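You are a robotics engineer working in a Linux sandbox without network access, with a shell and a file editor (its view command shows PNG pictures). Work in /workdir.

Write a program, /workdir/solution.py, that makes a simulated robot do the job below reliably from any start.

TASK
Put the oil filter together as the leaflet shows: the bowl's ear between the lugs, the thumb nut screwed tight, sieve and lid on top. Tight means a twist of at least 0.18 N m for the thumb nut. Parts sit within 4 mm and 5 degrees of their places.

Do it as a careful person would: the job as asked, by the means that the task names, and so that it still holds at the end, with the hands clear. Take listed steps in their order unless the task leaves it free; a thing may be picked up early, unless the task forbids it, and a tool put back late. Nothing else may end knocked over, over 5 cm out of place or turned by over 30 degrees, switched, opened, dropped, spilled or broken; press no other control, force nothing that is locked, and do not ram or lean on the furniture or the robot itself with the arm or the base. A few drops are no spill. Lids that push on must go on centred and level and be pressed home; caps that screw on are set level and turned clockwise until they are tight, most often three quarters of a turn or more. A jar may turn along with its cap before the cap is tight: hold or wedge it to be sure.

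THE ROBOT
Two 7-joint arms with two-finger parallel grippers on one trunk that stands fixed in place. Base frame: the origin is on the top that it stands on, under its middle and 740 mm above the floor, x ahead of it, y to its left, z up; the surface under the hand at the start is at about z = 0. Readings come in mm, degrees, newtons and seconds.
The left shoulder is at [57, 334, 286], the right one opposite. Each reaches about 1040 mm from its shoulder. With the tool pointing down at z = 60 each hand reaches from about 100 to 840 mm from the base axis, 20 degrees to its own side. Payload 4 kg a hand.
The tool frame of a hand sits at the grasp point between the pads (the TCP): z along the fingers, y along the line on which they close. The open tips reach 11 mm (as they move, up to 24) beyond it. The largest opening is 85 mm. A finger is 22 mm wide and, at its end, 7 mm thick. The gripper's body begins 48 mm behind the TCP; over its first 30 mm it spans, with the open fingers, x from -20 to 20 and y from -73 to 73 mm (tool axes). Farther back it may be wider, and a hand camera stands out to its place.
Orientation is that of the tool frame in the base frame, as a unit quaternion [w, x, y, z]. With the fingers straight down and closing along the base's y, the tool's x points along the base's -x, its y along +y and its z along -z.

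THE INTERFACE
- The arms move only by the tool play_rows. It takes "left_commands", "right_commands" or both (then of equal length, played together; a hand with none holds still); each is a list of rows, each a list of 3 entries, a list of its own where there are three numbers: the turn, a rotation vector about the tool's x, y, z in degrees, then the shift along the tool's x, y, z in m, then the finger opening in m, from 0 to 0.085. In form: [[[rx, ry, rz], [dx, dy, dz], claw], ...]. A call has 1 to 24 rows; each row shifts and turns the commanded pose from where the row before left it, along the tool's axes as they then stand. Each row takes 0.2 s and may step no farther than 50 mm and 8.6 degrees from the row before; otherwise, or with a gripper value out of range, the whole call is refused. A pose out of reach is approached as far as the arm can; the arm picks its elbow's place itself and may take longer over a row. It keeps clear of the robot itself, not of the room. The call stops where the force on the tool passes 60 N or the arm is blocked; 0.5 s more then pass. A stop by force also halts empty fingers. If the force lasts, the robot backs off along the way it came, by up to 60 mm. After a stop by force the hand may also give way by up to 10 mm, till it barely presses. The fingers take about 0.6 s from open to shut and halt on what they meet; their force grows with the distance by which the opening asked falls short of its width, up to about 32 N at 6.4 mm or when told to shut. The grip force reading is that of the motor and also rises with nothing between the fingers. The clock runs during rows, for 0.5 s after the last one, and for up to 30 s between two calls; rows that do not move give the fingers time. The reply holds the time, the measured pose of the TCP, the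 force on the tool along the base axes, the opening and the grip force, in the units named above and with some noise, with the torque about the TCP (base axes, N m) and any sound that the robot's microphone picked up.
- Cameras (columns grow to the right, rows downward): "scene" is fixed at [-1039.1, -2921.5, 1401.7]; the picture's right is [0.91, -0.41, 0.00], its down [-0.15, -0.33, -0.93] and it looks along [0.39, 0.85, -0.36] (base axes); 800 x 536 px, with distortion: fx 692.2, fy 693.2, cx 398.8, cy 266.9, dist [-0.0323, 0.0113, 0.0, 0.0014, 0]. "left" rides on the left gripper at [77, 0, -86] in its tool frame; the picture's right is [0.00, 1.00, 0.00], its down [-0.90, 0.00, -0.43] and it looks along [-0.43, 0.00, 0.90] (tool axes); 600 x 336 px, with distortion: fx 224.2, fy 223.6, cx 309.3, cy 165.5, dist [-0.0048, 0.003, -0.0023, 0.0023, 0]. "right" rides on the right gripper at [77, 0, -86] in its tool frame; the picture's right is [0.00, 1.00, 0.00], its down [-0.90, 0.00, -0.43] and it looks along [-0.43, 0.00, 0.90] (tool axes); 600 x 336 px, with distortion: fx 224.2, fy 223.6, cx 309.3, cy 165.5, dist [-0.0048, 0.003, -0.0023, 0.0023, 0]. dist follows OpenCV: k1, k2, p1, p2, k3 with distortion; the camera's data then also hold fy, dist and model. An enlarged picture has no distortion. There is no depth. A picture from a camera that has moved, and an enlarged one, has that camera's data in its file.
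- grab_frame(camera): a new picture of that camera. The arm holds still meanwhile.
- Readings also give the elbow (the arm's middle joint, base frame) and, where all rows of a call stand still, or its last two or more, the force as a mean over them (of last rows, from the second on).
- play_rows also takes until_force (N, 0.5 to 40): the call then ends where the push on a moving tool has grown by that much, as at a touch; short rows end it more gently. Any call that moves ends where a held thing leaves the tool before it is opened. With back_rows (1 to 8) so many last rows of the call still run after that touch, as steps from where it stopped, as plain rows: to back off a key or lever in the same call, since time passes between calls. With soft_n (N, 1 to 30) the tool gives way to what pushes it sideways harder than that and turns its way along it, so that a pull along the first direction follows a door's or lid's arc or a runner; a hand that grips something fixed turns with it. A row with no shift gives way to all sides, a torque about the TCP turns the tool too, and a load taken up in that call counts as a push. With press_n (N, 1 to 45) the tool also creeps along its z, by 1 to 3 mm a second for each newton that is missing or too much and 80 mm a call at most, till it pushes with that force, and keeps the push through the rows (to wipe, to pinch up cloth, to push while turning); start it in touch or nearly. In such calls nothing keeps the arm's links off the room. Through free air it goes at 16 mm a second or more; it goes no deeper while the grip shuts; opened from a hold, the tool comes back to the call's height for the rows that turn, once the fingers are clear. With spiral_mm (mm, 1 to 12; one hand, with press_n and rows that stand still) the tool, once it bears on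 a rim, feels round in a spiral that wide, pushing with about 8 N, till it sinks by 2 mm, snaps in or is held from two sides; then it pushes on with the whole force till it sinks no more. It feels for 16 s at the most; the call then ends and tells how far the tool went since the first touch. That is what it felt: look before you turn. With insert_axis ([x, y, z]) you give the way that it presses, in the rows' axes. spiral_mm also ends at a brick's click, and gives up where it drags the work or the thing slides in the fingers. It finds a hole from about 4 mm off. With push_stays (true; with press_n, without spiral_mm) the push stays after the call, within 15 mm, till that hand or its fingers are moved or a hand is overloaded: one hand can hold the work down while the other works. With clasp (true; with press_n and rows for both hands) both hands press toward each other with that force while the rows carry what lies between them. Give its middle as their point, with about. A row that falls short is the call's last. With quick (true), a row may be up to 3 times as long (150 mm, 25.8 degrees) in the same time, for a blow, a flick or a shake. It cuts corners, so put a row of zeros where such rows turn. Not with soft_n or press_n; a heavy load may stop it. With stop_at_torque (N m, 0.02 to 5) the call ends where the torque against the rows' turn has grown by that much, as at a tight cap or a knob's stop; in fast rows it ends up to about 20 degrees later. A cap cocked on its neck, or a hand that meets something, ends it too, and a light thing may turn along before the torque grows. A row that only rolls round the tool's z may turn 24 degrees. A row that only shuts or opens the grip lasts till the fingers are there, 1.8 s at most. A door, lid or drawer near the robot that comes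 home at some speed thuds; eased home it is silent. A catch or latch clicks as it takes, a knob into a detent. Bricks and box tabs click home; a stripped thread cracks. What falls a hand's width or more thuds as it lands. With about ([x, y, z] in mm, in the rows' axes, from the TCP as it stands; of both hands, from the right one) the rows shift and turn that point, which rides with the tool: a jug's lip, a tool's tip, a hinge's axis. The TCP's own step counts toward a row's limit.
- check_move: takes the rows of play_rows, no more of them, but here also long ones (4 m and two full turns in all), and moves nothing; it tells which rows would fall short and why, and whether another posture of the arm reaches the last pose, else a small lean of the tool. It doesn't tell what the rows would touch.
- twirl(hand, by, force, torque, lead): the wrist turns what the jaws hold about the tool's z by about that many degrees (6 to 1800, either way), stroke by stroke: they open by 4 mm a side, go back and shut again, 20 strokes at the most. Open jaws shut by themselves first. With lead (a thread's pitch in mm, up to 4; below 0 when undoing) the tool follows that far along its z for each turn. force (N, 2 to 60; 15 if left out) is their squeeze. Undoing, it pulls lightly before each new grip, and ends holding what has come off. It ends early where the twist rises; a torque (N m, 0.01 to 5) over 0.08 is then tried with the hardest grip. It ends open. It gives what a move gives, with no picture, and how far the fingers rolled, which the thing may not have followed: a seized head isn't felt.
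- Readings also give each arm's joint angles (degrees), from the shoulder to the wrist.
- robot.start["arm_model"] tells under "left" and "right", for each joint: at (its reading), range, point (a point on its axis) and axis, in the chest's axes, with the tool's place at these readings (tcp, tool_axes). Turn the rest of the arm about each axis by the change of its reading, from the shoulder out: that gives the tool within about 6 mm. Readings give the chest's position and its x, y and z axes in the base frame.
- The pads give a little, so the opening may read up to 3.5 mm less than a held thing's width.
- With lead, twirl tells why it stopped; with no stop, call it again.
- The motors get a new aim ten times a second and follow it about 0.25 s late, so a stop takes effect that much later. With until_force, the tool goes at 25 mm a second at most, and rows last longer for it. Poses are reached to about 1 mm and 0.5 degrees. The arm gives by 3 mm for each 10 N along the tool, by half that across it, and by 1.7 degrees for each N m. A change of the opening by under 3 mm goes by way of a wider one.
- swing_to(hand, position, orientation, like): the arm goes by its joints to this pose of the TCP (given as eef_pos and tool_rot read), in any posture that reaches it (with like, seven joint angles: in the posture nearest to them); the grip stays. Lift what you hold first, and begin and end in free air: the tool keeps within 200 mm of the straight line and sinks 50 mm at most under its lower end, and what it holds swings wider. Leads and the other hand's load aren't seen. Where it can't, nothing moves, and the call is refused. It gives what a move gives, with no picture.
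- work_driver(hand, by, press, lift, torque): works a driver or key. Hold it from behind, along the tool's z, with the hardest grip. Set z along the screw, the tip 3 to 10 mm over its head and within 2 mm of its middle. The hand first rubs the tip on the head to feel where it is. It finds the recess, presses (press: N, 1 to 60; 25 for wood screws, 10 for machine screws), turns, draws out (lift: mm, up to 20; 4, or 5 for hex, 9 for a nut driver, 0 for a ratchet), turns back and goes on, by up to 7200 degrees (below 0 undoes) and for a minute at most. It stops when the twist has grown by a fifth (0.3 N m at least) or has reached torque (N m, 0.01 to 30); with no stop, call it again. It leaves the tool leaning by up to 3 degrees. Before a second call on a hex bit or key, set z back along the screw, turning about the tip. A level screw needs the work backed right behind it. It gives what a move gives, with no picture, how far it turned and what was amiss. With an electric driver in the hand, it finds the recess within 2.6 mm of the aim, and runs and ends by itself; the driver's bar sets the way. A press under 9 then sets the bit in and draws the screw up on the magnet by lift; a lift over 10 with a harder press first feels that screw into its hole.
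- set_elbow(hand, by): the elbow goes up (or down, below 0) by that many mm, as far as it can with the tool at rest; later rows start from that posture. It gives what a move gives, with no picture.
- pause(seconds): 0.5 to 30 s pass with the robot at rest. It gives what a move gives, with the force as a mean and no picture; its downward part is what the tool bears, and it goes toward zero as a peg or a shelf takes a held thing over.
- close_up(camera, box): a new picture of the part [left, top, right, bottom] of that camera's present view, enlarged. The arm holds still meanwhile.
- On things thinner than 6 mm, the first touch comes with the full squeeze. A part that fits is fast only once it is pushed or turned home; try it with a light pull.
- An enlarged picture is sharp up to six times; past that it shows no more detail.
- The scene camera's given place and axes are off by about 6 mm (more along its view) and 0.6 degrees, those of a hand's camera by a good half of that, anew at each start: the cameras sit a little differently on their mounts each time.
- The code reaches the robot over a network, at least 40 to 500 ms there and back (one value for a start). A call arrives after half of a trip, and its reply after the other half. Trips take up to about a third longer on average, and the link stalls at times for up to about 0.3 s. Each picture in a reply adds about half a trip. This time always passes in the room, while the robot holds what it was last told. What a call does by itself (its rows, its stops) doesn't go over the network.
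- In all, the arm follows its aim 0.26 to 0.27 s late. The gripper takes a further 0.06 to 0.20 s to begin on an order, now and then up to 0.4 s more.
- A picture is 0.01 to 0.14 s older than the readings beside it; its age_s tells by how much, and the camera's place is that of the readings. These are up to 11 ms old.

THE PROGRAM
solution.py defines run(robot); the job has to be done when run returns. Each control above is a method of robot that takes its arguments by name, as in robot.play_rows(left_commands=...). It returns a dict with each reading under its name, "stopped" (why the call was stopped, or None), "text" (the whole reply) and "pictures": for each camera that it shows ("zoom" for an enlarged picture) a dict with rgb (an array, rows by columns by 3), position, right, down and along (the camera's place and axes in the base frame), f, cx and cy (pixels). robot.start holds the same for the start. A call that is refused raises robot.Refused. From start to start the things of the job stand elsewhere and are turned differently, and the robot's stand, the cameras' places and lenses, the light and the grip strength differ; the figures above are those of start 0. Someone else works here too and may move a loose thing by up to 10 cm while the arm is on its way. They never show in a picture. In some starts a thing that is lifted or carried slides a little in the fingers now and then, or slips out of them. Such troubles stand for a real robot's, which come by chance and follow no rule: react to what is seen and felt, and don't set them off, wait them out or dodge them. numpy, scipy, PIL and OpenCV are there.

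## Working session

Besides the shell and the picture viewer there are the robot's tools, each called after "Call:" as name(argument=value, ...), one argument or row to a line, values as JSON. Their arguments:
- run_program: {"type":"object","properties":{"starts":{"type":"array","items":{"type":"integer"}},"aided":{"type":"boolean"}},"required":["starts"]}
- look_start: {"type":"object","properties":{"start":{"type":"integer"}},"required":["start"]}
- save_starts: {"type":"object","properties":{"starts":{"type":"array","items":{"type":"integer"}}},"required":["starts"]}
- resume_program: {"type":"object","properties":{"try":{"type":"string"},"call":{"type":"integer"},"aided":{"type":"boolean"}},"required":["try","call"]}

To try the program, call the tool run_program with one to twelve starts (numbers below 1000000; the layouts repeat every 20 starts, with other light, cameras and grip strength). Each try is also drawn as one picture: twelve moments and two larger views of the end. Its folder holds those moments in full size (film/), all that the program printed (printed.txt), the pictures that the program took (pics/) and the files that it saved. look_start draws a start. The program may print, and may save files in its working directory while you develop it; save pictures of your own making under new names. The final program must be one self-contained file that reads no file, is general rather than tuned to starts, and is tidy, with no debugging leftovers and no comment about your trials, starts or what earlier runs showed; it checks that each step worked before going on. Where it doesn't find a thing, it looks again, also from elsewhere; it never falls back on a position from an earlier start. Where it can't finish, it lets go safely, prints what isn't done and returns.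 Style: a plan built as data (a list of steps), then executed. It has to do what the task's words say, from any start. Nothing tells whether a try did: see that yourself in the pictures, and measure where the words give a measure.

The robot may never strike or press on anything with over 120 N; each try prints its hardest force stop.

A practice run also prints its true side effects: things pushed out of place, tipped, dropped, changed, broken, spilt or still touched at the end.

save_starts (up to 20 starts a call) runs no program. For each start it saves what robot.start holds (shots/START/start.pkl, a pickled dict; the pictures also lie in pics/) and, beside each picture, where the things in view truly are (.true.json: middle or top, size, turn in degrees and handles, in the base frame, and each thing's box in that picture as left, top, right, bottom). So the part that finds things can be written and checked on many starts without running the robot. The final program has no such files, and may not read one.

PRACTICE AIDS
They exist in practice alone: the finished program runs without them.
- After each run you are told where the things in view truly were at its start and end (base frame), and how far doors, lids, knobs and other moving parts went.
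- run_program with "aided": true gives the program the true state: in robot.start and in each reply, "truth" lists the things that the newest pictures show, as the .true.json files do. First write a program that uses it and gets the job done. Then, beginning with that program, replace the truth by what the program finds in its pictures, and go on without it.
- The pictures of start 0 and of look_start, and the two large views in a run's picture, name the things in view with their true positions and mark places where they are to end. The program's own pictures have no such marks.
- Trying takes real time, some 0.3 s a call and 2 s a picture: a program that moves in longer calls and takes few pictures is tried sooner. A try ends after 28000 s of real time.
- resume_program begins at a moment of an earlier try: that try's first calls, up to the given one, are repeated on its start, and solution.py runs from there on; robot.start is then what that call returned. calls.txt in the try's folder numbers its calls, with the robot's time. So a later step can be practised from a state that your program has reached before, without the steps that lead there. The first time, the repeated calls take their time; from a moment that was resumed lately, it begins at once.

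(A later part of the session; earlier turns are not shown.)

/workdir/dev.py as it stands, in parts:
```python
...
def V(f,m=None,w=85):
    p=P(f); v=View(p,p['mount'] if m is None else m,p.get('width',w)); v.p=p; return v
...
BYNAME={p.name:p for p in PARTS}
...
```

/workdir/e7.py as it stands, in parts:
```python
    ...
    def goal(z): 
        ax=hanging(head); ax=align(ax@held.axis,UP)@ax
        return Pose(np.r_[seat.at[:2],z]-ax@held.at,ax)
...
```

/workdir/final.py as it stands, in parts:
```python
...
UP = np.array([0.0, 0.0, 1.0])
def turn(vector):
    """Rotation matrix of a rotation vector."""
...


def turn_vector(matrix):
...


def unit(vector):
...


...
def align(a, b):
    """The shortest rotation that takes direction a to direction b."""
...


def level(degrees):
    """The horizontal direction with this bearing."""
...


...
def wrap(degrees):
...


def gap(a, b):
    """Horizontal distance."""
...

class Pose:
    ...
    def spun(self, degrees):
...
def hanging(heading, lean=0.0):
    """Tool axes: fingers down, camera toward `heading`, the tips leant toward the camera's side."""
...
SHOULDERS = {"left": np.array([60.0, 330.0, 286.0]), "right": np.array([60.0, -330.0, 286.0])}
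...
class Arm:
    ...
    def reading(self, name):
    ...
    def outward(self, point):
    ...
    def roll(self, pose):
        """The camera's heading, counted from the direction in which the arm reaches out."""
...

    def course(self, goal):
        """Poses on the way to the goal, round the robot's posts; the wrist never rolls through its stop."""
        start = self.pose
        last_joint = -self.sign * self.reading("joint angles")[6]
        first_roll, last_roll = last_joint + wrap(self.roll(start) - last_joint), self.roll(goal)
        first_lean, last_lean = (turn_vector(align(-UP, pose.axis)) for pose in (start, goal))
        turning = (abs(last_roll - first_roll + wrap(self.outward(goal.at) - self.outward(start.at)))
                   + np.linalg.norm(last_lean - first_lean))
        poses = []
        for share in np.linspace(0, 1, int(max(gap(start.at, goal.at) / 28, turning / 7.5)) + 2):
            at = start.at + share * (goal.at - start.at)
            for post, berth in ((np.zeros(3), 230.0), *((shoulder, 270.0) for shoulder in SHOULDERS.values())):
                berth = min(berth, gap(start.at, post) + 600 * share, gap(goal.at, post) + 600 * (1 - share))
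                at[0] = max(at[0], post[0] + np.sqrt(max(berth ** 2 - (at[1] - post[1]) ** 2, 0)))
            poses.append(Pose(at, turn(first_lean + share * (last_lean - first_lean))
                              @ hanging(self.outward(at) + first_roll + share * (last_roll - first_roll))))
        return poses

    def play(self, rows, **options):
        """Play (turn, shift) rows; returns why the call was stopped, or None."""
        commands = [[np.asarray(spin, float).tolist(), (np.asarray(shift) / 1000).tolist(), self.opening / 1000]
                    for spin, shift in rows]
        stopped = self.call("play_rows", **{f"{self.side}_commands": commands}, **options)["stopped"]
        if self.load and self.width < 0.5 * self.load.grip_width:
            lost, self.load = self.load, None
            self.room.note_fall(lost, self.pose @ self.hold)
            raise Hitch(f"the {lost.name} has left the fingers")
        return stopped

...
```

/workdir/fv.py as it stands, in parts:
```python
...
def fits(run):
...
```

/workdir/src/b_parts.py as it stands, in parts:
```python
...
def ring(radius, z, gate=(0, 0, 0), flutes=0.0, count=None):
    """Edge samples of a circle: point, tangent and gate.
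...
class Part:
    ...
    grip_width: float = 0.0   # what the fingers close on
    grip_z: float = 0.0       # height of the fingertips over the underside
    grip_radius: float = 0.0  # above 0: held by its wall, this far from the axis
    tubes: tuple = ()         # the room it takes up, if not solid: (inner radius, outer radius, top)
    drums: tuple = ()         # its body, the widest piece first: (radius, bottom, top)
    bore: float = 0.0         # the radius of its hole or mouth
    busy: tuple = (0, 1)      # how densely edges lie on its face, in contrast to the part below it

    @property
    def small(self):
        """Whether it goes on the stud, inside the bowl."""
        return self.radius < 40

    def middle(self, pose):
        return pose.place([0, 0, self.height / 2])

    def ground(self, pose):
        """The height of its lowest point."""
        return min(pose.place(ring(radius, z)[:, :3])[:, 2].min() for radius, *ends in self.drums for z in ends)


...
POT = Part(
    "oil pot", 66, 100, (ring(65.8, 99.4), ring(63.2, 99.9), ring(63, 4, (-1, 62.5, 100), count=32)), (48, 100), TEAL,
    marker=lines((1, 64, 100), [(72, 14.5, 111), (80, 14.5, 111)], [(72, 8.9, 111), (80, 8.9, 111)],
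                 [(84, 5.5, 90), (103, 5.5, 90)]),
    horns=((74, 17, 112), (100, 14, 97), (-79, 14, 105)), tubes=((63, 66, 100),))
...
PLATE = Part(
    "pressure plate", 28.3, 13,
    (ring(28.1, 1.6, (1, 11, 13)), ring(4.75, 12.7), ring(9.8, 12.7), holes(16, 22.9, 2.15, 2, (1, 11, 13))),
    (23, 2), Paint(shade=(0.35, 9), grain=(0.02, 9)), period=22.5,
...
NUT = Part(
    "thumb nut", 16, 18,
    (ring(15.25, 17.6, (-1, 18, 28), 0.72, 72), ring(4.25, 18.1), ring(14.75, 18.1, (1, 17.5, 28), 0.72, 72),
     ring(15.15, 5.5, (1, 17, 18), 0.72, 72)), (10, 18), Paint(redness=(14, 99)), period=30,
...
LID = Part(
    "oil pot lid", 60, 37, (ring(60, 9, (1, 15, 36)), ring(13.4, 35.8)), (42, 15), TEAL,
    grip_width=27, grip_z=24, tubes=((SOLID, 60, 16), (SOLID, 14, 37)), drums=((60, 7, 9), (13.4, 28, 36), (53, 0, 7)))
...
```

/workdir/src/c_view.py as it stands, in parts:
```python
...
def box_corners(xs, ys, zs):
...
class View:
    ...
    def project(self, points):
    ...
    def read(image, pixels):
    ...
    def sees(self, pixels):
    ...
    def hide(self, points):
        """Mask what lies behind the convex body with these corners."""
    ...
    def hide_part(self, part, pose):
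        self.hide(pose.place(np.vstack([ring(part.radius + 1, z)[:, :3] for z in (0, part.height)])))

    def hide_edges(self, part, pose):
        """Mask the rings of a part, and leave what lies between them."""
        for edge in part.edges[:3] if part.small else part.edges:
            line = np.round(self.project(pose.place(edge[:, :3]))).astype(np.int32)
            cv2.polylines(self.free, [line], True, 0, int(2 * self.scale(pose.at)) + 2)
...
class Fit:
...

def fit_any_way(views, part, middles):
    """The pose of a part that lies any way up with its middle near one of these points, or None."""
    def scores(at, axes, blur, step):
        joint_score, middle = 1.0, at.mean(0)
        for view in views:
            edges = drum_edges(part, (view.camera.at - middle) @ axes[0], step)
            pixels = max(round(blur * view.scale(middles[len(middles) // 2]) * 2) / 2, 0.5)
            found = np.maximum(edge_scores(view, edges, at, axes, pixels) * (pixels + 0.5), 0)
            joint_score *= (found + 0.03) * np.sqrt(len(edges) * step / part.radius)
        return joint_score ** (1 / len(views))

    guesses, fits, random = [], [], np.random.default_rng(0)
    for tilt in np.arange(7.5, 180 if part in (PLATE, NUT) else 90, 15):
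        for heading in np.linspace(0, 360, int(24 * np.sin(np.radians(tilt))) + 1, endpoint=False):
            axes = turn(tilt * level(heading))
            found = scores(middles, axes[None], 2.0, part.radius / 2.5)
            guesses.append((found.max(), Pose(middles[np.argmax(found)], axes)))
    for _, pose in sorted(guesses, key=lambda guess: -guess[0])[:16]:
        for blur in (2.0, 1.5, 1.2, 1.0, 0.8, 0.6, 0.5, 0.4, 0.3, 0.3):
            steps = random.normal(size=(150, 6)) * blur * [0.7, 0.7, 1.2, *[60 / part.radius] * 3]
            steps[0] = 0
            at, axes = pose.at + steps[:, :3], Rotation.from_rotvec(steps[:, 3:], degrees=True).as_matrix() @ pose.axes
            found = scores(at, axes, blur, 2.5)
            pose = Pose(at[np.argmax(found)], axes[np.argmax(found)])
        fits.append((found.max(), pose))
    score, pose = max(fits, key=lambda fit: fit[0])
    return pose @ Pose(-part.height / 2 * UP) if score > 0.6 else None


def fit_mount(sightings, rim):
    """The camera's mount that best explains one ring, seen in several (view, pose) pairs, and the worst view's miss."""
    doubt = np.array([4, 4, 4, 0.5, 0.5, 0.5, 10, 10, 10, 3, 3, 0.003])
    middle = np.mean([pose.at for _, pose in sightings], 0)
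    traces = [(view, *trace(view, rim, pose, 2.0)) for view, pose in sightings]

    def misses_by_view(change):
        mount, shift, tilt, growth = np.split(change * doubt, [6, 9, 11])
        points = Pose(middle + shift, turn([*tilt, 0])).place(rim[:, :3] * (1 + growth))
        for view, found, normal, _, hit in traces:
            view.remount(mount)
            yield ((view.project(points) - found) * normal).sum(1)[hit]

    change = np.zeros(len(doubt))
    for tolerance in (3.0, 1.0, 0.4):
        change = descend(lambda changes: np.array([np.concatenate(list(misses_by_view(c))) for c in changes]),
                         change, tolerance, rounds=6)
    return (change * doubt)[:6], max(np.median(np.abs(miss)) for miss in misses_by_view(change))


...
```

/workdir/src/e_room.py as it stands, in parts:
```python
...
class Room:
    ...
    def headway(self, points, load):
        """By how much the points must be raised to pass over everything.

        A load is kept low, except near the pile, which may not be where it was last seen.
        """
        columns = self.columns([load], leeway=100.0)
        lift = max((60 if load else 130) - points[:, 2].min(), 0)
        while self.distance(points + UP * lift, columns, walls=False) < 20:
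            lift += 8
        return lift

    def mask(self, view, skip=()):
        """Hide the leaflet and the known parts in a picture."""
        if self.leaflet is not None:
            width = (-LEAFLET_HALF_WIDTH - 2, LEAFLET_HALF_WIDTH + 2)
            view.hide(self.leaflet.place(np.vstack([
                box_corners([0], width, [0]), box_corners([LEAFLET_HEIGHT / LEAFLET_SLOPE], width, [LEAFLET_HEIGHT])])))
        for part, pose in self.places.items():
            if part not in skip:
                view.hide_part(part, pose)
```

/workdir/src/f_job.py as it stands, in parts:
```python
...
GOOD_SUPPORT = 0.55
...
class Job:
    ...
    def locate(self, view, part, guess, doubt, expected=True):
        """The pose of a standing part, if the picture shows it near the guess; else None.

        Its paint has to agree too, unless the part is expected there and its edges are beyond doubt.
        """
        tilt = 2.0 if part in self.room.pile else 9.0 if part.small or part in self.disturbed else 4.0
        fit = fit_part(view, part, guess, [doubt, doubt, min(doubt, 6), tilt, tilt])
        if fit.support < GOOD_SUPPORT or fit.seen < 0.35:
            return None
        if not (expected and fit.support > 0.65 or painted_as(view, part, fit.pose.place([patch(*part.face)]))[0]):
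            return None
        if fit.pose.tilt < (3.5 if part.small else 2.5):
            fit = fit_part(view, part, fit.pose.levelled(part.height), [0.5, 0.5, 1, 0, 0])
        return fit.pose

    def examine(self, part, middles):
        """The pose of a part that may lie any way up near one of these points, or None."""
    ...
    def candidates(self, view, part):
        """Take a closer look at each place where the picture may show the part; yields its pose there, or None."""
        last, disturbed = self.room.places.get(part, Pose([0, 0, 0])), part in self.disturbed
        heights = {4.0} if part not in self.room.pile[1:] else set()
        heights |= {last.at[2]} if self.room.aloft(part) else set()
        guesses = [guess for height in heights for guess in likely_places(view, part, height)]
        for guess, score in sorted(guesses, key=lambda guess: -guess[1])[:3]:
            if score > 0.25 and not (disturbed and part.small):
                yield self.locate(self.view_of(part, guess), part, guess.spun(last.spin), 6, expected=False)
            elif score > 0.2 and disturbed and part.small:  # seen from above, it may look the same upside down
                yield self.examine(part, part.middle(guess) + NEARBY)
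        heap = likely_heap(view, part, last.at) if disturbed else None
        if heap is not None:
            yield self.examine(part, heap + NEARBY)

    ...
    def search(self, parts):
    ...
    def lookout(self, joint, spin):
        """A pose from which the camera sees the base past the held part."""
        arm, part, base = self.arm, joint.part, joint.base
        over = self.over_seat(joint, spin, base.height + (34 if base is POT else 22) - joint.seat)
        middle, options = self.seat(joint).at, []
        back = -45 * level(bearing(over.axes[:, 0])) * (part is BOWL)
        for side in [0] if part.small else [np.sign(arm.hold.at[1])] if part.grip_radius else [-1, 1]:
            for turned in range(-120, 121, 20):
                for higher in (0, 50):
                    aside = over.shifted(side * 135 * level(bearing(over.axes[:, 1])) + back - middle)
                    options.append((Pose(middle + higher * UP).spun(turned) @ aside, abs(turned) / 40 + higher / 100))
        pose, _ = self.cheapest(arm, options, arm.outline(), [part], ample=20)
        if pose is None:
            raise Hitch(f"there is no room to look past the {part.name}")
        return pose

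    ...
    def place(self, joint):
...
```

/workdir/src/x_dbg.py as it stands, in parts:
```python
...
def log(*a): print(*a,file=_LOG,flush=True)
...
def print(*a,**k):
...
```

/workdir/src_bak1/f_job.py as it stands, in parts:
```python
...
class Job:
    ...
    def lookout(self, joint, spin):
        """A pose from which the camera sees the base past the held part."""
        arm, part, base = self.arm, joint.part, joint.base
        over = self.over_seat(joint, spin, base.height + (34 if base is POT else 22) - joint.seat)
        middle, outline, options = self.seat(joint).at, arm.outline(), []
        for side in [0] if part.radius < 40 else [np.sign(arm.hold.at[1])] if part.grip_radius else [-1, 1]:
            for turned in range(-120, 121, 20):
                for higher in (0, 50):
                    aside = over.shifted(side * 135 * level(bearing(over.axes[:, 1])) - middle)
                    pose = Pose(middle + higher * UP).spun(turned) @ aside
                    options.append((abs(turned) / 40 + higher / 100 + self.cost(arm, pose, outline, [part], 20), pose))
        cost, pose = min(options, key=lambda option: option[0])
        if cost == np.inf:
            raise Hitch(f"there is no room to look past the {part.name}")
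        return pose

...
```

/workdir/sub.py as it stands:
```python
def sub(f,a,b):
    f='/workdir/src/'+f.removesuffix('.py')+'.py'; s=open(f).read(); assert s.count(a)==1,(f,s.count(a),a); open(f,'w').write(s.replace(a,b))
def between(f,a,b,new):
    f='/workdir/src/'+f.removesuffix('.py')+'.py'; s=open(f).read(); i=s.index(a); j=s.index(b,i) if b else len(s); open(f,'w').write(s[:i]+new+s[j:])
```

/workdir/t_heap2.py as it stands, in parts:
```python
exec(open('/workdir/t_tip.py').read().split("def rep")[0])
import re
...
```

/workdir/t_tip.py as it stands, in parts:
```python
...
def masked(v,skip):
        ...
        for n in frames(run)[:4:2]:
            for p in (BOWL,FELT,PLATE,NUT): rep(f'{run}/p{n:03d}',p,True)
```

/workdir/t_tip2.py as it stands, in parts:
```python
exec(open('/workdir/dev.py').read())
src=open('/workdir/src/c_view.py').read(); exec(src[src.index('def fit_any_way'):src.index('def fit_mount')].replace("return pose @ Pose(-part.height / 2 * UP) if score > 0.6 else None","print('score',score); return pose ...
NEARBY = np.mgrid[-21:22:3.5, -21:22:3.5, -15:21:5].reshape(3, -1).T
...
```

View /workdir/v/b.png

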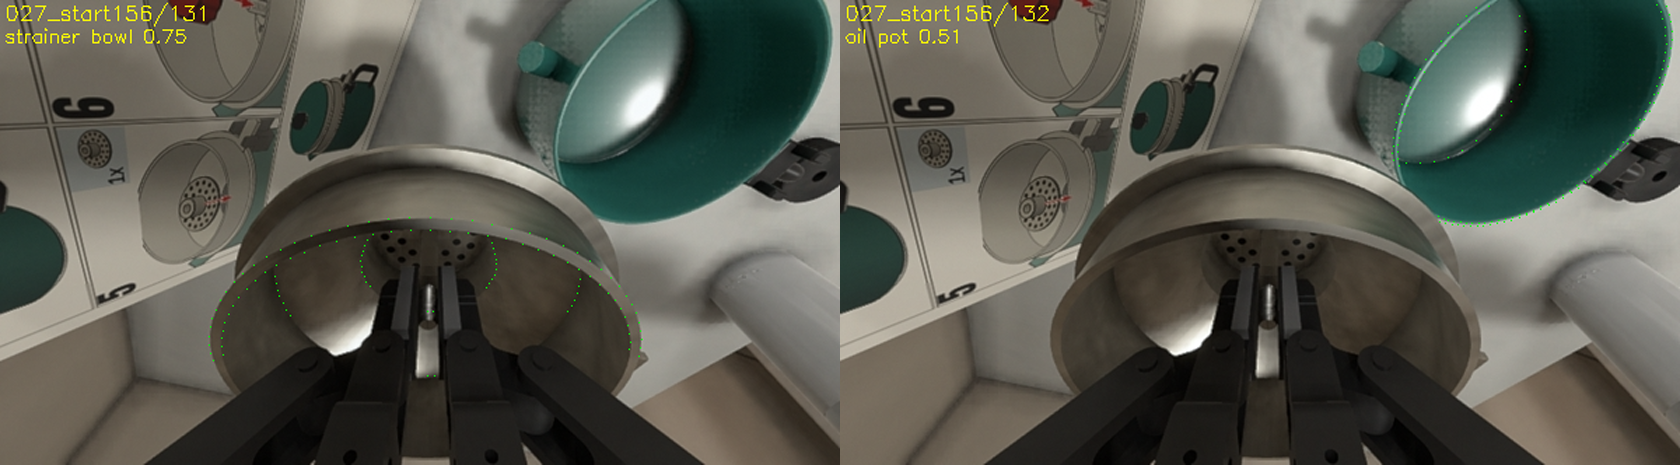

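```bash
cd /workdir && python3 - <<'E'
from sub import *
between('d_arm','    def course(','    def play(','''    def course(self, goal):
        """Poses on the way to the goal, round the robot's posts; the wrist never rolls through its stop.

        A load turns early and rises late, so that it would not fall far.
        """
        start = self.pose
        last_joint = -self.sign * self.reading("joint angles")[6]
        first_roll, last_roll = last_joint + wrap(self.roll(start) - last_joint), self.roll(goal)
        first_lean, last_lean = (turn_vector(align(-UP, pose.axis)) for pose in (start, goal))
        turning = (abs(last_roll - first_roll + wrap(self.outward(goal.at) - self.outward(start.at)))
                   + np.linalg.norm(last_lean - first_lean))
        moves = int(gap(start.at, goal.at) / 28) + 1
        rows, poses = max(moves, int(turning / 7.5) + 1), []
        for row in range(rows + 1):
            turned, moved = row / rows, max(1 - (rows - row) / moves, 0) if self.load else row / rows
            at = start.at + moved * (goal.at - start.at)
            if self.load and row < rows:
                at[2] = min(at[2], start.at[2])
            for post, berth in ((np.zeros(3), 230.0), *((shoulder, 270.0) for shoulder in SHOULDERS.values())):
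                berth = min(berth, gap(start.at, post) + 600 * moved, gap(goal.at, post) + 600 * (1 - moved))
                at[0] = max(at[0], post[0] + np.sqrt(max(berth ** 2 - (at[1] - post[1]) ** 2, 0)))
            swing = wrap(self.outward(at) - self.outward(start.at + turned * (goal.at - start.at)))
            poses.append(Pose(at, turn(first_lean + turned * (last_lean - first_lean))
                              @ hanging(self.outward(at) + first_roll + turned * (last_roll - first_roll))))
        return poses

''')
sub('d_arm','''            swing = wrap(self.outward(at) - self.outward(start.at + turned * (goal.at - start.at)))
''','')
sub('e_room','''        """By how much the points must be raised to pass over everything.

        A load is kept low, except near the pile, which may not be where it was last seen.
        """
        columns = self.columns([load], leeway=100.0)
''','''        """By how much the points must be raised to pass over everything. A load is kept low."""
        columns = self.columns([load], leeway=25.0 if load else 100.0)
''')
sub('f_job','back = -45 *','back = -25 *')
sub('f_job','''                    options.append((Pose(middle + higher * UP).spun(turned) @ aside, abs(turned) / 40 + higher / 100))
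''','''                    pose = Pose(middle + higher * UP).spun(turned) @ aside
                    options.append((pose, abs(turned) / 40 + higher / 100 + gap(pose.at, arm.pose.at) / 120))
''')
sub('f_job','''        if fit.support < GOOD_SUPPORT or fit.seen < 0.35:''','''        if fit.support < GOOD_SUPPORT - 0.1 * (part is POT) or fit.seen < 0.35:''')
sub('c_view','''        self.hide(pose.place(np.vstack([ring(part.radius + 1, z)[:, :3] for z in (0, part.height)])))
''','''        self.hide(pose.place(np.vstack([ring(part.radius + 1, z)[:, :3] for z in (0, part.height)])))

    def hide_horns(self, part, pose):
        for x, radius, top in part.horns:
            self.hide(pose.place(box_corners((x - radius, x + radius), (-radius, radius), (max(top - 75, 0), top))))
''')
sub('e_room','''                view.hide_part(part, pose)
''','''                view.hide_part(part, pose)
                view.hide_horns(part, pose)
''')
between('c_view','    guesses, fits, random = [], [], np','def fit_mount','''    guesses, fits, random = [], [], np.random.default_rng(0)
    for tilt in np.arange(7.5, 180 if part in (PLATE, NUT) else 90, 15):
        for heading in np.linspace(0, 360, int(24 * np.sin(np.radians(tilt))) + 1, endpoint=False):
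            axes = turn(tilt * level(heading))
            found = scores(middles, axes[None], 2 * part.bulk, part.radius / 2.5)
            guesses.append((found.max(), Pose(middles[np.argmax(found)], axes)))
    for _, pose in sorted(guesses, key=lambda guess: -guess[0])[:16]:
        for blur in [*[4.0, 3.2, 2.5] * (not part.small), 2.0, 1.5, 1.2, 1.0, 0.8, 0.6, 0.5, 0.4, 0.3, 0.3]:
            steps = random.normal(size=(150, 6)) * blur * [0.7, 0.7, 1.2, *[60 / part.radius] * 3]
            steps[0] = 0
            at, axes = pose.at + steps[:, :3], Rotation.from_rotvec(steps[:, 3:], degrees=True).as_matrix() @ pose.axes
            found = scores(at, axes, blur, 2.5 * part.bulk)
            pose = Pose(at[np.argmax(found)], axes[np.argmax(found)])
        fits.append((found.max(), pose))
    score, pose = max(fits, key=lambda fit: fit[0])
    return pose @ Pose(-part.height / 2 * UP) if score > 0.6 else None


''')
sub('b_parts','''    def middle(self''','''    @property
    def bulk(self):
        """How much coarser a search for it may be than one for a small part."""
        return 1 if self.small else 2

    def middle(self''')
sub('f_job','yield self.examine(part, heap + NEARBY)','yield self.examine(part, heap + NEARBY * [part.bulk, part.bulk, 1])')
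E
cat > t_any3.py <<'E'
exec(open('/workdir/t_tip.py').read().split("def rep")[0])
import re,sys
src=open('/workdir/src/c_view.py').read(); exec(src[src.index('def fit_any_way'):src.index('def fit_mount')].replace("return pose @ Pose(-part.height / 2 * UP) if score > 0.6 else None","return pose @ Pose(-part.height / 2 * UP),score"))
NEARBY = np.mgrid[-21:22:3.5, -21:22:3.5, -15:21:5].reshape(3, -1).T
cases=[]
for f in sorted(glob.glob('runs/02[67]_*/log.txt')):
    run=f.split('/')[1]; ns=[]
    for l in open(f):
        if l.startswith('examine'): ns=[]
        m=re.search(r'#(\d+) . close_up',l)
        if m: ns.append(int(m[1]))
        m=re.search(r'anyfit (.*?) (\d) (.*) true (.*) \d+s',l)
        if m: cases.append((run,ns[:],BYNAME[m[1]],m[3],eval(m[4])))
k=int(sys.argv[1])
for run,ns,part,old,true in cases[k::2]:
    views=[V(f'{run}/p{n:03d}') for n in ns]
    # the point that was looked at
    A=np.zeros((3,3)); b=np.zeros(3)
    for v in views:
        c=(np.array(v.rgb.shape[1::-1])/2-v.centre)/v.focal; d=unit(v.camera.axes@[*c,1]); M=np.eye(3)-np.outer(d,d); A+=M; b+=M@v.camera.at
    pt=np.linalg.solve(A,b)
    if pt[2]>75: continue
    pt[2]=0.75*part.radius
    mid=pt+NEARBY*[2,2,1]
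    views=[masked(v,[part,LID]) for v in views]; views=[v for v in views if v.sees(v.project(mid)).mean()>0.5][:3]
    if len(views)<2: print(run,ns[0],'few views',int(gap(pt,true[0]))); continue
    t0=time.time(); p,s=fit_any_way(views,part,mid)
    print(run[4:],ns[0],part.name[-5:],'off',int(gap(pt,true[0])),f'score {s:.2f} err',(part.middle(p)-true[0]).round(),f'tilt {p.tilt:.0f}/{true[1]} ground {part.ground(p):.0f} old {old[-7:]} {time.time()-t0:.0f}s',flush=True)
E
(timeout 560 python3 t_any3.py 0 > v/o0.txt 2>&1 &  timeout 560 python3 t_any3.py 1 > v/o1.txt 2>&1; wait); sort v/o0.txt v/o1.txt
```

```text
027_start153 130 few views 88
027_start153 96 few views 104
start140 107  bowl off 111 score 0.47 err [-65. -89. -43.] tilt 92/58 ground -51 old None 12s
start140 117  bowl off 46 score 1.78 err [-8. 11. -1.] tilt 58/58 ground 7 old None 21s
start140 126  bowl off 42 score 1.82 err [-8. 11. -2.] tilt 58/58 ground 7 old None 23s
start140 136  bowl off 45 score 1.54 err [-7. 11. -2.] tilt 58/58 ground 7 old tilt 82 21s
start140 147  bowl off 42 score 0.73 err [-21.   9.  -4.] tilt 51/58 ground 4 old None 23s
start140 157  bowl off 42 score 1.32 err [-8. 13. -4.] tilt 58/58 ground 5 old tilt 79 24s
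start140 167  bowl off 42 score 1.54 err [-8. 11. -1.] tilt 58/58 ground 7 old tilt 79 24s
start140 177  bowl off 38 score 1.60 err [-8. 11. -2.] tilt 58/58 ground 6 old tilt 79 25s
start140 84  bowl off 57 score 1.56 err [-7. 10. -0.] tilt 58/58 ground 8 old None 25s
start140 94  bowl off 61 score 0.64 err [-28.  -2.  -1.] tilt 40/58 ground 6 old None 24s
start142 122  bowl off 131 score 0.39 err [ -64. -155.  -83.] tilt 69/0 ground 2 old None 23s
start142 133  bowl off 53 score 0.39 err [  7.  80. -99.] tilt 69/0 ground -14 old None 20s
start142 148  bowl off 202 score 0.65 err [-110.  206. -107.] tilt 93/0 ground -32 old None 23s
start142 162  bowl off 79 score 0.47 err [-91.  58. -58.] tilt 42/0 ground 31 old None 22s
start142 173  bowl off 87 score 0.85 err [ 23.  55. -57.] tilt 87/0 ground 19 old tilt 87 22s
start143 108  bowl off 91 score 0.65 err [-64.  50. -25.] tilt 74/66 ground -18 old None 22s
start143 119  bowl off 84 score 0.66 err [-65.  48. -29.] tilt 73/66 ground -22 old None 24s
start143 137  bowl off 86 score 0.55 err [-58.  71. -38.] tilt 63/66 ground -25 old None 24s
start143 148  bowl off 60 score 1.04 err [-52.  64. -14.] tilt 67/66 ground -4 old tilt 84 25s
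start143 157  bowl off 94 score 0.70 err [-64.  55. -28.] tilt 74/66 ground -21 old tilt 75 25s
start143 166  bowl off 88 score 0.51 err [-23.  -3. -14.] tilt 66/66 ground -3 old None 25s
start143 79  bowl off 38 score 1.80 err [ -8.  -4. -12.] tilt 66/66 ground -1 old None 24s
start143 88  bowl off 61 score 1.69 err [ -8.  -4. -11.] tilt 66/66 ground 0 old None 23s
start143 97  bowl off 81 score 0.79 err [-17.  18. -39.] tilt 77/66 ground -34 old tilt 77 24s
start145 100  bowl off 168 score 0.69 err [  88. -117.   16.] tilt 89/57 ground -8 old tilt 85 24s
start145 109  bowl off 70 score 1.39 err [ 0. 11.  8.] tilt 58/57 ground 0 old tilt 66 24s
start145 127  bowl off 155 score 0.64 err [ 140. -113.   -1.] tilt 88/57 ground -25 old tilt 81 24s
start148 119  bowl off 54 score 1.46 err [-10.   7.   6.] tilt 57/57 ground -2 old None 24s
start148 121  bowl off 10 score 1.92 err [11. -4.  8.] tilt 57/57 ground 0 old tilt 57 23s
start148 128  bowl off 42 score 1.53 err [-9.  7.  7.] tilt 57/57 ground -2 old tilt 57 23s
start148 133  bowl off 19 score 1.88 err [11. -4.  8.] tilt 57/57 ground 0 old tilt 58 24s
start148 146  bowl off 58 score 1.45 err [-10.   6.   7.] tilt 57/57 ground -1 old None 23s
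start148 155  bowl off 50 score 1.47 err [-10.   6.   7.] tilt 57/57 ground -1 old tilt 52 23s
start148 177  bowl off 23 score 1.68 err [  3. -10.   7.] tilt 57/57 ground 7 old tilt 57 24s
start148 197  bowl off 17 score 1.91 err [10. -2.  7.] tilt 58/57 ground 7 old tilt 58 24s
start148 216  bowl off 19 score 1.85 err [ 8. -8.  7.] tilt 58/57 ground 7 old tilt 57 22s
start148 80  bowl off 29 score 1.34 err [ -3. -14.   1.] tilt 54/54 ground -1 old tilt 54 23s
start149 156 sieve off 8 score 1.88 err [-1. -0.  0.] tilt 64/64 ground 0 old tilt 64 20s
start150 149 t lid off 12 score 1.14 err [ -8. -16.  16.] tilt 40/150 ground -10 old tilt 31 14s
start150 166 t lid off 17 score 1.12 err [ -9. -15.  13.] tilt 40/150 ground -13 old tilt 33 14s
start150 176 t lid off 18 score 1.15 err [ -9. -16.  15.] tilt 40/150 ground -11 old tilt 30 14s
start150 192 t lid off 21 score 1.13 err [ -7. -15.  15.] tilt 42/150 ground -12 old tilt 30 14s
start153 108  bowl off 89 score 0.75 err [-105.  -36.   -8.] tilt 88/57 ground -31 old tilt 88 24s
start153 86  bowl off 98 score 0.82 err [-114.  -29.    9.] tilt 80/57 ground -11 old tilt 80 24s
start158 103  bowl off 50 score 1.69 err [-10.   2.   8.] tilt 66/66 ground 0 old tilt 68 18s
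start158 112  bowl off 34 score 1.57 err [-10.   2.   8.] tilt 66/66 ground -0 old tilt 85 20s
start158 74  bowl off 211 score 0.66 err [ -87. -212.   -3.] tilt 74/66 ground -16 old None 20s
start158 83  bowl off 47 score 1.63 err [-10.   3.   7.] tilt 66/66 ground -1 old None 20s
start158 93  bowl off 42 score 1.62 err [-10.   3.   8.] tilt 66/66 ground 0 old tilt 64 22s
```

```bash
cd /workdir && ls && wc -l src/*.py && cat mk.sh && cat src/y_drop.py
```

```text
__pycache__
dev.py
e1.py
e10.py
e11.py
e12.py
e13.py
e2.py
e3.py
e4.py
e5.py
e6.py
e7.py
e8.py
e9.py
final.py
fv.py
geo.py
held.py
lg.sh
lib0.py
lib1.py
mk.sh
mont.py
mounts.pkl
pics
pv.py
runs
shots
solution.py
src
src_bak1
src_bak2
src_bak3
start0
sub.py
t_a.py
t_any.py
t_any2.py
t_any3.py
t_b.py
t_bias.py
t_c.py
t_cal.py
t_col.py
t_d.py
t_drop.py
t_e.py
t_f.py
t_fit.py
t_flip.py
t_flip2.py
t_g.py
t_heap.py
t_heap2.py
t_lf.py
t_lf2.py
t_m.py
t_m1.py
t_n2.py
t_nut.py
t_nutins.py
t_p.py
t_rz.py
t_rz2.py
t_rz3.py
t_sits.py
t_sits2.py
t_slip.py
t_spin.py
t_spin2.py
t_spin3.py
t_step.py
t_tip.py
t_tip2.py
t_tip3.py
t_w.py
tab.py
v
  111 src/a_base.py
  139 src/b_parts.py
  382 src/c_view.py
  219 src/d_arm.py
  109 src/e_room.py
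  686 src/f_job.py
   65 src/x_dbg.py
   34 src/y_drop.py
 1745 total
#!/bin/bash
cd /workdir; cat src/a_base.py src/b_parts.py src/c_view.py src/d_arm.py src/e_room.py src/f_job.py > final.py
if [ "$1" = final ]; then cp final.py solution.py; else cat final.py src/x_dbg.py "$@" > solution.py; fi
python3 -m py_compile solution.py

# practice only: let go of one part in mid-move, then let the program recover; ends after that part is in place
class _End(Exception): pass
_sb=Job.sight_base; _D={}
_CHOICE=[BOWL]; _SKIP_SMALL=True; _TIMES=2
def sight_base(self,joint,spin):
    if not _D:
        rng=np.random.default_rng(int(abs(self.arms['left'].lens['f'])*1000)+int(self.arms['left'].lens['rgb'].sum())%1000)
        _D.update(part=_CHOICE[rng.integers(len(_CHOICE))],rng=rng,done=0)
    if joint.part is not _D['part'] or _D['done']>=_TIMES: return _sb(self,joint,spin)
    _D['done']+=1
    arm=self.arm; goal=self.lookout(joint,spin); call=arm.call
    def dropping(name,**k):
        if name!='play_rows': return call(name,**k)
        key=f'{arm.side}_commands'; rows=k[key]; n=int(_D['rng'].integers(min(3,len(rows)-1),len(rows)))
        k[key]=rows[:n]+[[a,b,(joint.part.grip_width+8)/1000] for a,b,c in rows[n:n+4]]
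        call(name,**k); del arm.call
        pose=arm.pose@arm.hold; arm.load=None; arm.opening=1; arm.grip(0)
        self.room.note_fall(joint.part,pose)
        print('DROP',joint.part.name,f'row {n}/{len(rows)} at',pose.at.round(),'off pile',round(gap(pose.at,self.seat(joint).at)),'call',_N[0])
        raise Hitch('dropped on purpose')
    arm.lift_elbow(); arm.call=dropping
    self.travel(goal)
Job.sight_base=sight_base
_as=Job.assemble
def assemble(self,joint):
    _as(self,joint)
    if _D.get('done'): print('RECOVERED',joint.part.name); raise _End
PLAN=tuple((n,assemble if a is _as else a,*r) for n,a,*r in PLAN if not (_SKIP_SMALL and (a is Job.tighten or r and isinstance(r[0],Joint) and r[0].part.small)))
TRIES=5
_run=run
def run(robot):
    try: _run(robot)
    except _End: pass
```

```bash
cd /workdir && cat src/a_base.py src/b_parts.py
```

```text
"""Assemble the oil filter as its leaflet shows.

Lengths are in mm, angles in degrees, forces in N, all in the base frame.
A part's own frame has its origin in the middle of its underside, z along its
axis and x toward its ear or handle.
"""
from contextlib import suppress
from dataclasses import astuple, dataclass
from itertools import product

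import cv2
import numpy as np
from scipy.spatial.transform import Rotation

# ------------------------------------------------------------------ geometry

UP = np.array([0.0, 0.0, 1.0])


def turn(vector):
    """Rotation matrix of a rotation vector."""
    return cv2.Rodrigues(np.radians(np.asarray(vector, float)))[0]


def turn_vector(matrix):
    return Rotation.from_matrix(matrix).as_rotvec(degrees=True)


def unit(vector):
    return np.asarray(vector, float) / max(np.linalg.norm(vector), 1e-12)


def cross(a, b):
    return np.array([a[1] * b[2] - a[2] * b[1], a[2] * b[0] - a[0] * b[2], a[0] * b[1] - a[1] * b[0]])


def angle_between(a, b):
    return np.degrees(np.arctan2(np.linalg.norm(cross(a, b)), np.dot(a, b)))


def align(a, b):
    """The shortest rotation that takes direction a to direction b."""
    return turn(unit(cross(a, b)) * angle_between(a, b))


def level(degrees):
    """The horizontal direction with this bearing."""
    return np.array([np.cos(np.radians(degrees)), np.sin(np.radians(degrees)), 0.0])


def bearing(vector):
    return np.degrees(np.arctan2(vector[1], vector[0]))


def wrap(degrees):
    return (degrees + 180.0) % 360.0 - 180.0


def gap(a, b):
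    """Horizontal distance."""
    return float(np.hypot(a[0] - b[0], a[1] - b[1]))


class Pose:
    def __init__(self, at, axes=None):
        self.at = np.array(at, float)
        self.axes = np.eye(3) if axes is None else axes

    def __matmul__(self, other):
        return Pose(self.place(other.at), self.axes @ other.axes)

    def place(self, points):
        return np.asarray(points, float) @ self.axes.T + self.at

    def local(self, points):
        return (np.asarray(points, float) - self.at) @ self.axes

    def inverse(self):
        return Pose(-self.at @ self.axes, self.axes.T)

    def shifted(self, shift):
        return Pose(self.at + shift, self.axes)

    def raised(self, height):
        return self.shifted(UP * height)

    def spun(self, degrees):
        return Pose(self.at, self.axes @ turn([0, 0, degrees]))

    def levelled(self, height):
        """Set upright, about the point at this height on the axis."""
        return Pose(self.place([0, 0, height]) - UP * height, align(self.axis, UP) @ self.axes)

    @property
    def axis(self):
        return self.axes[:, 2]

    @property
    def tilt(self):
        return angle_between(self.axis, UP)

    @property
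    def spin(self):
        return bearing(self.axes[:, 0])


def hanging(heading, lean=0.0):
    """Tool axes: fingers down, camera toward `heading`, the tips leant toward the camera's side."""
    return turn([0, 0, heading]) @ np.diag([1.0, -1.0, -1.0]) @ turn([0, lean, 0])


# --------------------------------------------------------------------- parts

def ring(radius, z, gate=(0, 0, 0), flutes=0.0, count=None):
    """Edge samples of a circle: point, tangent and gate.

    A gate (side, radius, z) hides a sample unless its line of sight passes
    inside (side -1) or outside (side 1) that circle.
    """
    count = count or int(np.clip(2 * radius, 24, 96))
    angle = np.linspace(0, 2 * np.pi, count, endpoint=False)
    reach = radius + flutes * np.cos(12 * angle)
    points = np.stack([reach * np.cos(angle), reach * np.sin(angle), np.full(count, z)], 1)
    along = np.roll(points, -1, 0) - np.roll(points, 1, 0)
    return np.hstack([points, along / np.linalg.norm(along, axis=1)[:, None], np.tile(gate, (count, 1))])


def holes(count, distance, radius, z, gate):
    """Edge samples of a circle of holes."""
    hole = ring(radius, z, gate, count=6)
    return np.vstack([hole + np.r_[distance * level(360 * k / count), np.zeros(6)] for k in range(count)])


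def lines(gate, *segments, step=1.0):
    """Edge samples of straight segments and of their mirror images in y."""
    rows = []
    for start, end in np.array(segments, float):
        count = int(np.linalg.norm(end - start) / step) + 1
        for mirror in ([1, 1, 1], [1, -1, 1]):
            rows.append(np.hstack([np.linspace(start, end, count) * mirror,
                                   np.tile(unit(end - start) * mirror, (count, 1)), np.tile(gate, (count, 1))]))
    return np.vstack(rows)


def drum_edges(part, sight, step):
    """Edge samples of a part's body, counted from its middle, as they show toward any direction."""
    across = unit(cross(UP, sight))
    bore = (part.bore, 0, part.height) if part.small else (part.bore, part.height)
    rows = [ring(radius, z, count=int(2 * np.pi * radius / step) + 2)
            for radius, *ends in (*part.drums, bore) if radius for z in ends]
    rows += [np.r_[side * radius * across + z * UP, UP, 0, 0, 0]
             for radius, low, high in part.drums for z in np.arange(low + 2, high - 1, step) for side in (-1, 1)]
    edges = np.vstack(rows)
    rays = edges[:, None, :3] + np.linspace(1, 1.5 * part.radius, 40)[:, None] * unit(sight)
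    radial, z = np.hypot(rays[..., 0], rays[..., 1]), rays[..., 2]
    inside = [(radial < radius - 0.3) & (low + 0.2 < z) & (z < high - 0.2) for radius, low, high in part.drums]
    return edges[~np.any(inside, axis=(0, 2))] - np.r_[part.height / 2 * UP, np.zeros(6)]


@dataclass(frozen=True)
class Paint:
    """Bounds on a surface's look, beside the rest of the picture."""
    shade: tuple = (0, 9)
    redness: tuple = (-6, 6)
    grain: tuple = (0, 9)


@dataclass(frozen=True, eq=False)
class Part:
    name: str
    radius: float
    height: float
    edges: tuple              # what shows from above, the outline first
    face: tuple               # radius and height at which the paint shows
    paint: Paint = Paint()
    period: float = 0.0       # the turn after which the edges repeat; 0 if they are all round
    marker: object = None     # edges of the ear or handle, which tell how it is turned
    horns: tuple = ()         # what stands out along x: (x, radius, top)
    grip_width: float = 0.0   # what the fingers close on
    grip_z: float = 0.0       # height of the fingertips over the underside
    grip_radius: float = 0.0  # above 0: held by its wall, this far from the axis
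    tubes: tuple = ()         # the room it takes up, if not solid: (inner radius, outer radius, top)
    drums: tuple = ()         # its body, the widest piece first: (radius, bottom, top)
    bore: float = 0.0         # the radius of its hole or mouth
    busy: tuple = (0, 1)      # how densely edges lie on its face, in contrast to the part below it

    @property
    def small(self):
        """Whether it goes on the stud, inside the bowl."""
        return self.radius < 40

    @property
    def bulk(self):
        """How much coarser a search for it may be than one for a small part."""
        return 1 if self.small else 2

    def middle(self, pose):
        return pose.place([0, 0, self.height / 2])

    def ground(self, pose):
        """The height of its lowest point."""
        return min(pose.place(ring(radius, z)[:, :3])[:, 2].min() for radius, *ends in self.drums for z in ends)


TEAL, STEEL = Paint(redness=(-60, -6)), Paint(redness=(-6, 30))
SOLID = -99.0  # as an inner radius
POT = Part(
    "oil pot", 66, 100, (ring(65.8, 99.4), ring(63.2, 99.9), ring(63, 4, (-1, 62.5, 100), count=32)), (48, 100), TEAL,
    marker=lines((1, 64, 100), [(72, 14.5, 111), (80, 14.5, 111)], [(72, 8.9, 111), (80, 8.9, 111)],
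                 [(84, 5.5, 90), (103, 5.5, 90)]),
    horns=((74, 17, 112), (100, 14, 97), (-79, 14, 105)), tubes=((63, 66, 100),))
BOWL = Part(
    "strainer bowl", 66, 82, (ring(61.9, 82), ring(59, 82), ring(59, 47.5, (-1, 58, 82)), ring(30, 30, (-1, 58, 82))),
    (48, 82), STEEL, marker=lines((1, 63, 82), [(68, 8, 57), (93, 8, 57)], [(94, 1, 57), (94, 7, 57)]),
    horns=((72, 11, 58), (86, 11, 58)), grip_width=8, grip_z=38,
    tubes=((59, 62, 82), (52, 62, 45), (45, 62, 41), (38, 62, 37), (30, 62, 32), (SOLID, 4, 60)),
    drums=((66, 56, 58), (62, 45, 82), (32.5, 0, 28)), bore=59)
FELT = Part(
    "felt disc", 28.4, 8, (ring(28.4, 7.6), ring(5.25, 8.2)), (23, 8), Paint(shade=(0.7, 9), grain=(0, 0.08)),
    grip_width=56, grip_z=1.5, drums=((28.4, 0, 8),), bore=5.25, busy=(0, 0.19))
CARTRIDGE = Part(
    "charcoal cartridge", 27.5, 22, (ring(27.4, 21.9), ring(5.25, 22.2), ring(27.4, 0.8, (1, 28.5, 22))),
    (18, 22), Paint(shade=(0, 0.6)),
    grip_width=54, grip_z=9, drums=((27.4, 0, 22),), bore=5.25, busy=(0, 0.05))
PLATE = Part(
    "pressure plate", 28.3, 13,
    (ring(28.1, 1.6, (1, 11, 13)), ring(4.75, 12.7), ring(9.8, 12.7), holes(16, 22.9, 2.15, 2, (1, 11, 13))),
    (23, 2), Paint(shade=(0.35, 9), grain=(0.02, 9)), period=22.5,
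    grip_width=20, grip_z=3.5, drums=((28.1, 0, 2), (9.8, 2, 13)), bore=4.75, busy=(0.14, 1))
NUT = Part(
    "thumb nut", 16, 18,
    (ring(15.25, 17.6, (-1, 18, 28), 0.72, 72), ring(4.25, 18.1), ring(14.75, 18.1, (1, 17.5, 28), 0.72, 72),
     ring(15.15, 5.5, (1, 17, 18), 0.72, 72)), (10, 18), Paint(redness=(14, 99)), period=30,
    grip_width=31, grip_z=4, drums=((15.3, 5.5, 18), (9, 0, 5.5)), bore=4.25, busy=(0, 0.12))
SIEVE = Part(
    "crumb sieve", 63.5, 26,
    (ring(54.8, 26), ring(63.45, 14.5, (1, 58.5, 26)), ring(57.5, 26), ring(54.9, 2.2, (-1, 54, 26))), (35, 26), STEEL,
    grip_width=3, grip_z=15.5, grip_radius=56.2, drums=((63.45, 12, 14.5), (57.5, 0, 26)), bore=54.8)
LID = Part(
    "oil pot lid", 60, 37, (ring(60, 9, (1, 15, 36)), ring(13.4, 35.8)), (42, 15), TEAL,
    grip_width=27, grip_z=24, tubes=((SOLID, 60, 16), (SOLID, 14, 37)), drums=((60, 7, 9), (13.4, 28, 36), (53, 0, 7)))
PARTS = (LID, POT, BOWL, SIEVE, NUT, CARTRIDGE, FELT, PLATE)  # the plainest to see first

# The leaflet leans back on its stand. Its frame lies at the middle of its foot, with x toward its back.
LEAFLET_HALF_WIDTH, LEAFLET_DEPTH, LEAFLET_HEIGHT, LEAFLET_SLOPE = 210.0, 196.0, 265.0, np.sqrt(3)
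LEAFLET_EDGES = lines((0, 0, 0), [(4, 0, 6.5), (4, 210, 6.5)], [(4, 210, 6.5), (130, 210, 225)],
                      [(51, 0, 88), (51, 200, 88)], [(95, 0, 164), (95, 200, 164)], [(8, 0, 13), (130, 0, 225)],
                      [(51, 100.5, 88), (130, 100.5, 225)], step=10)
```

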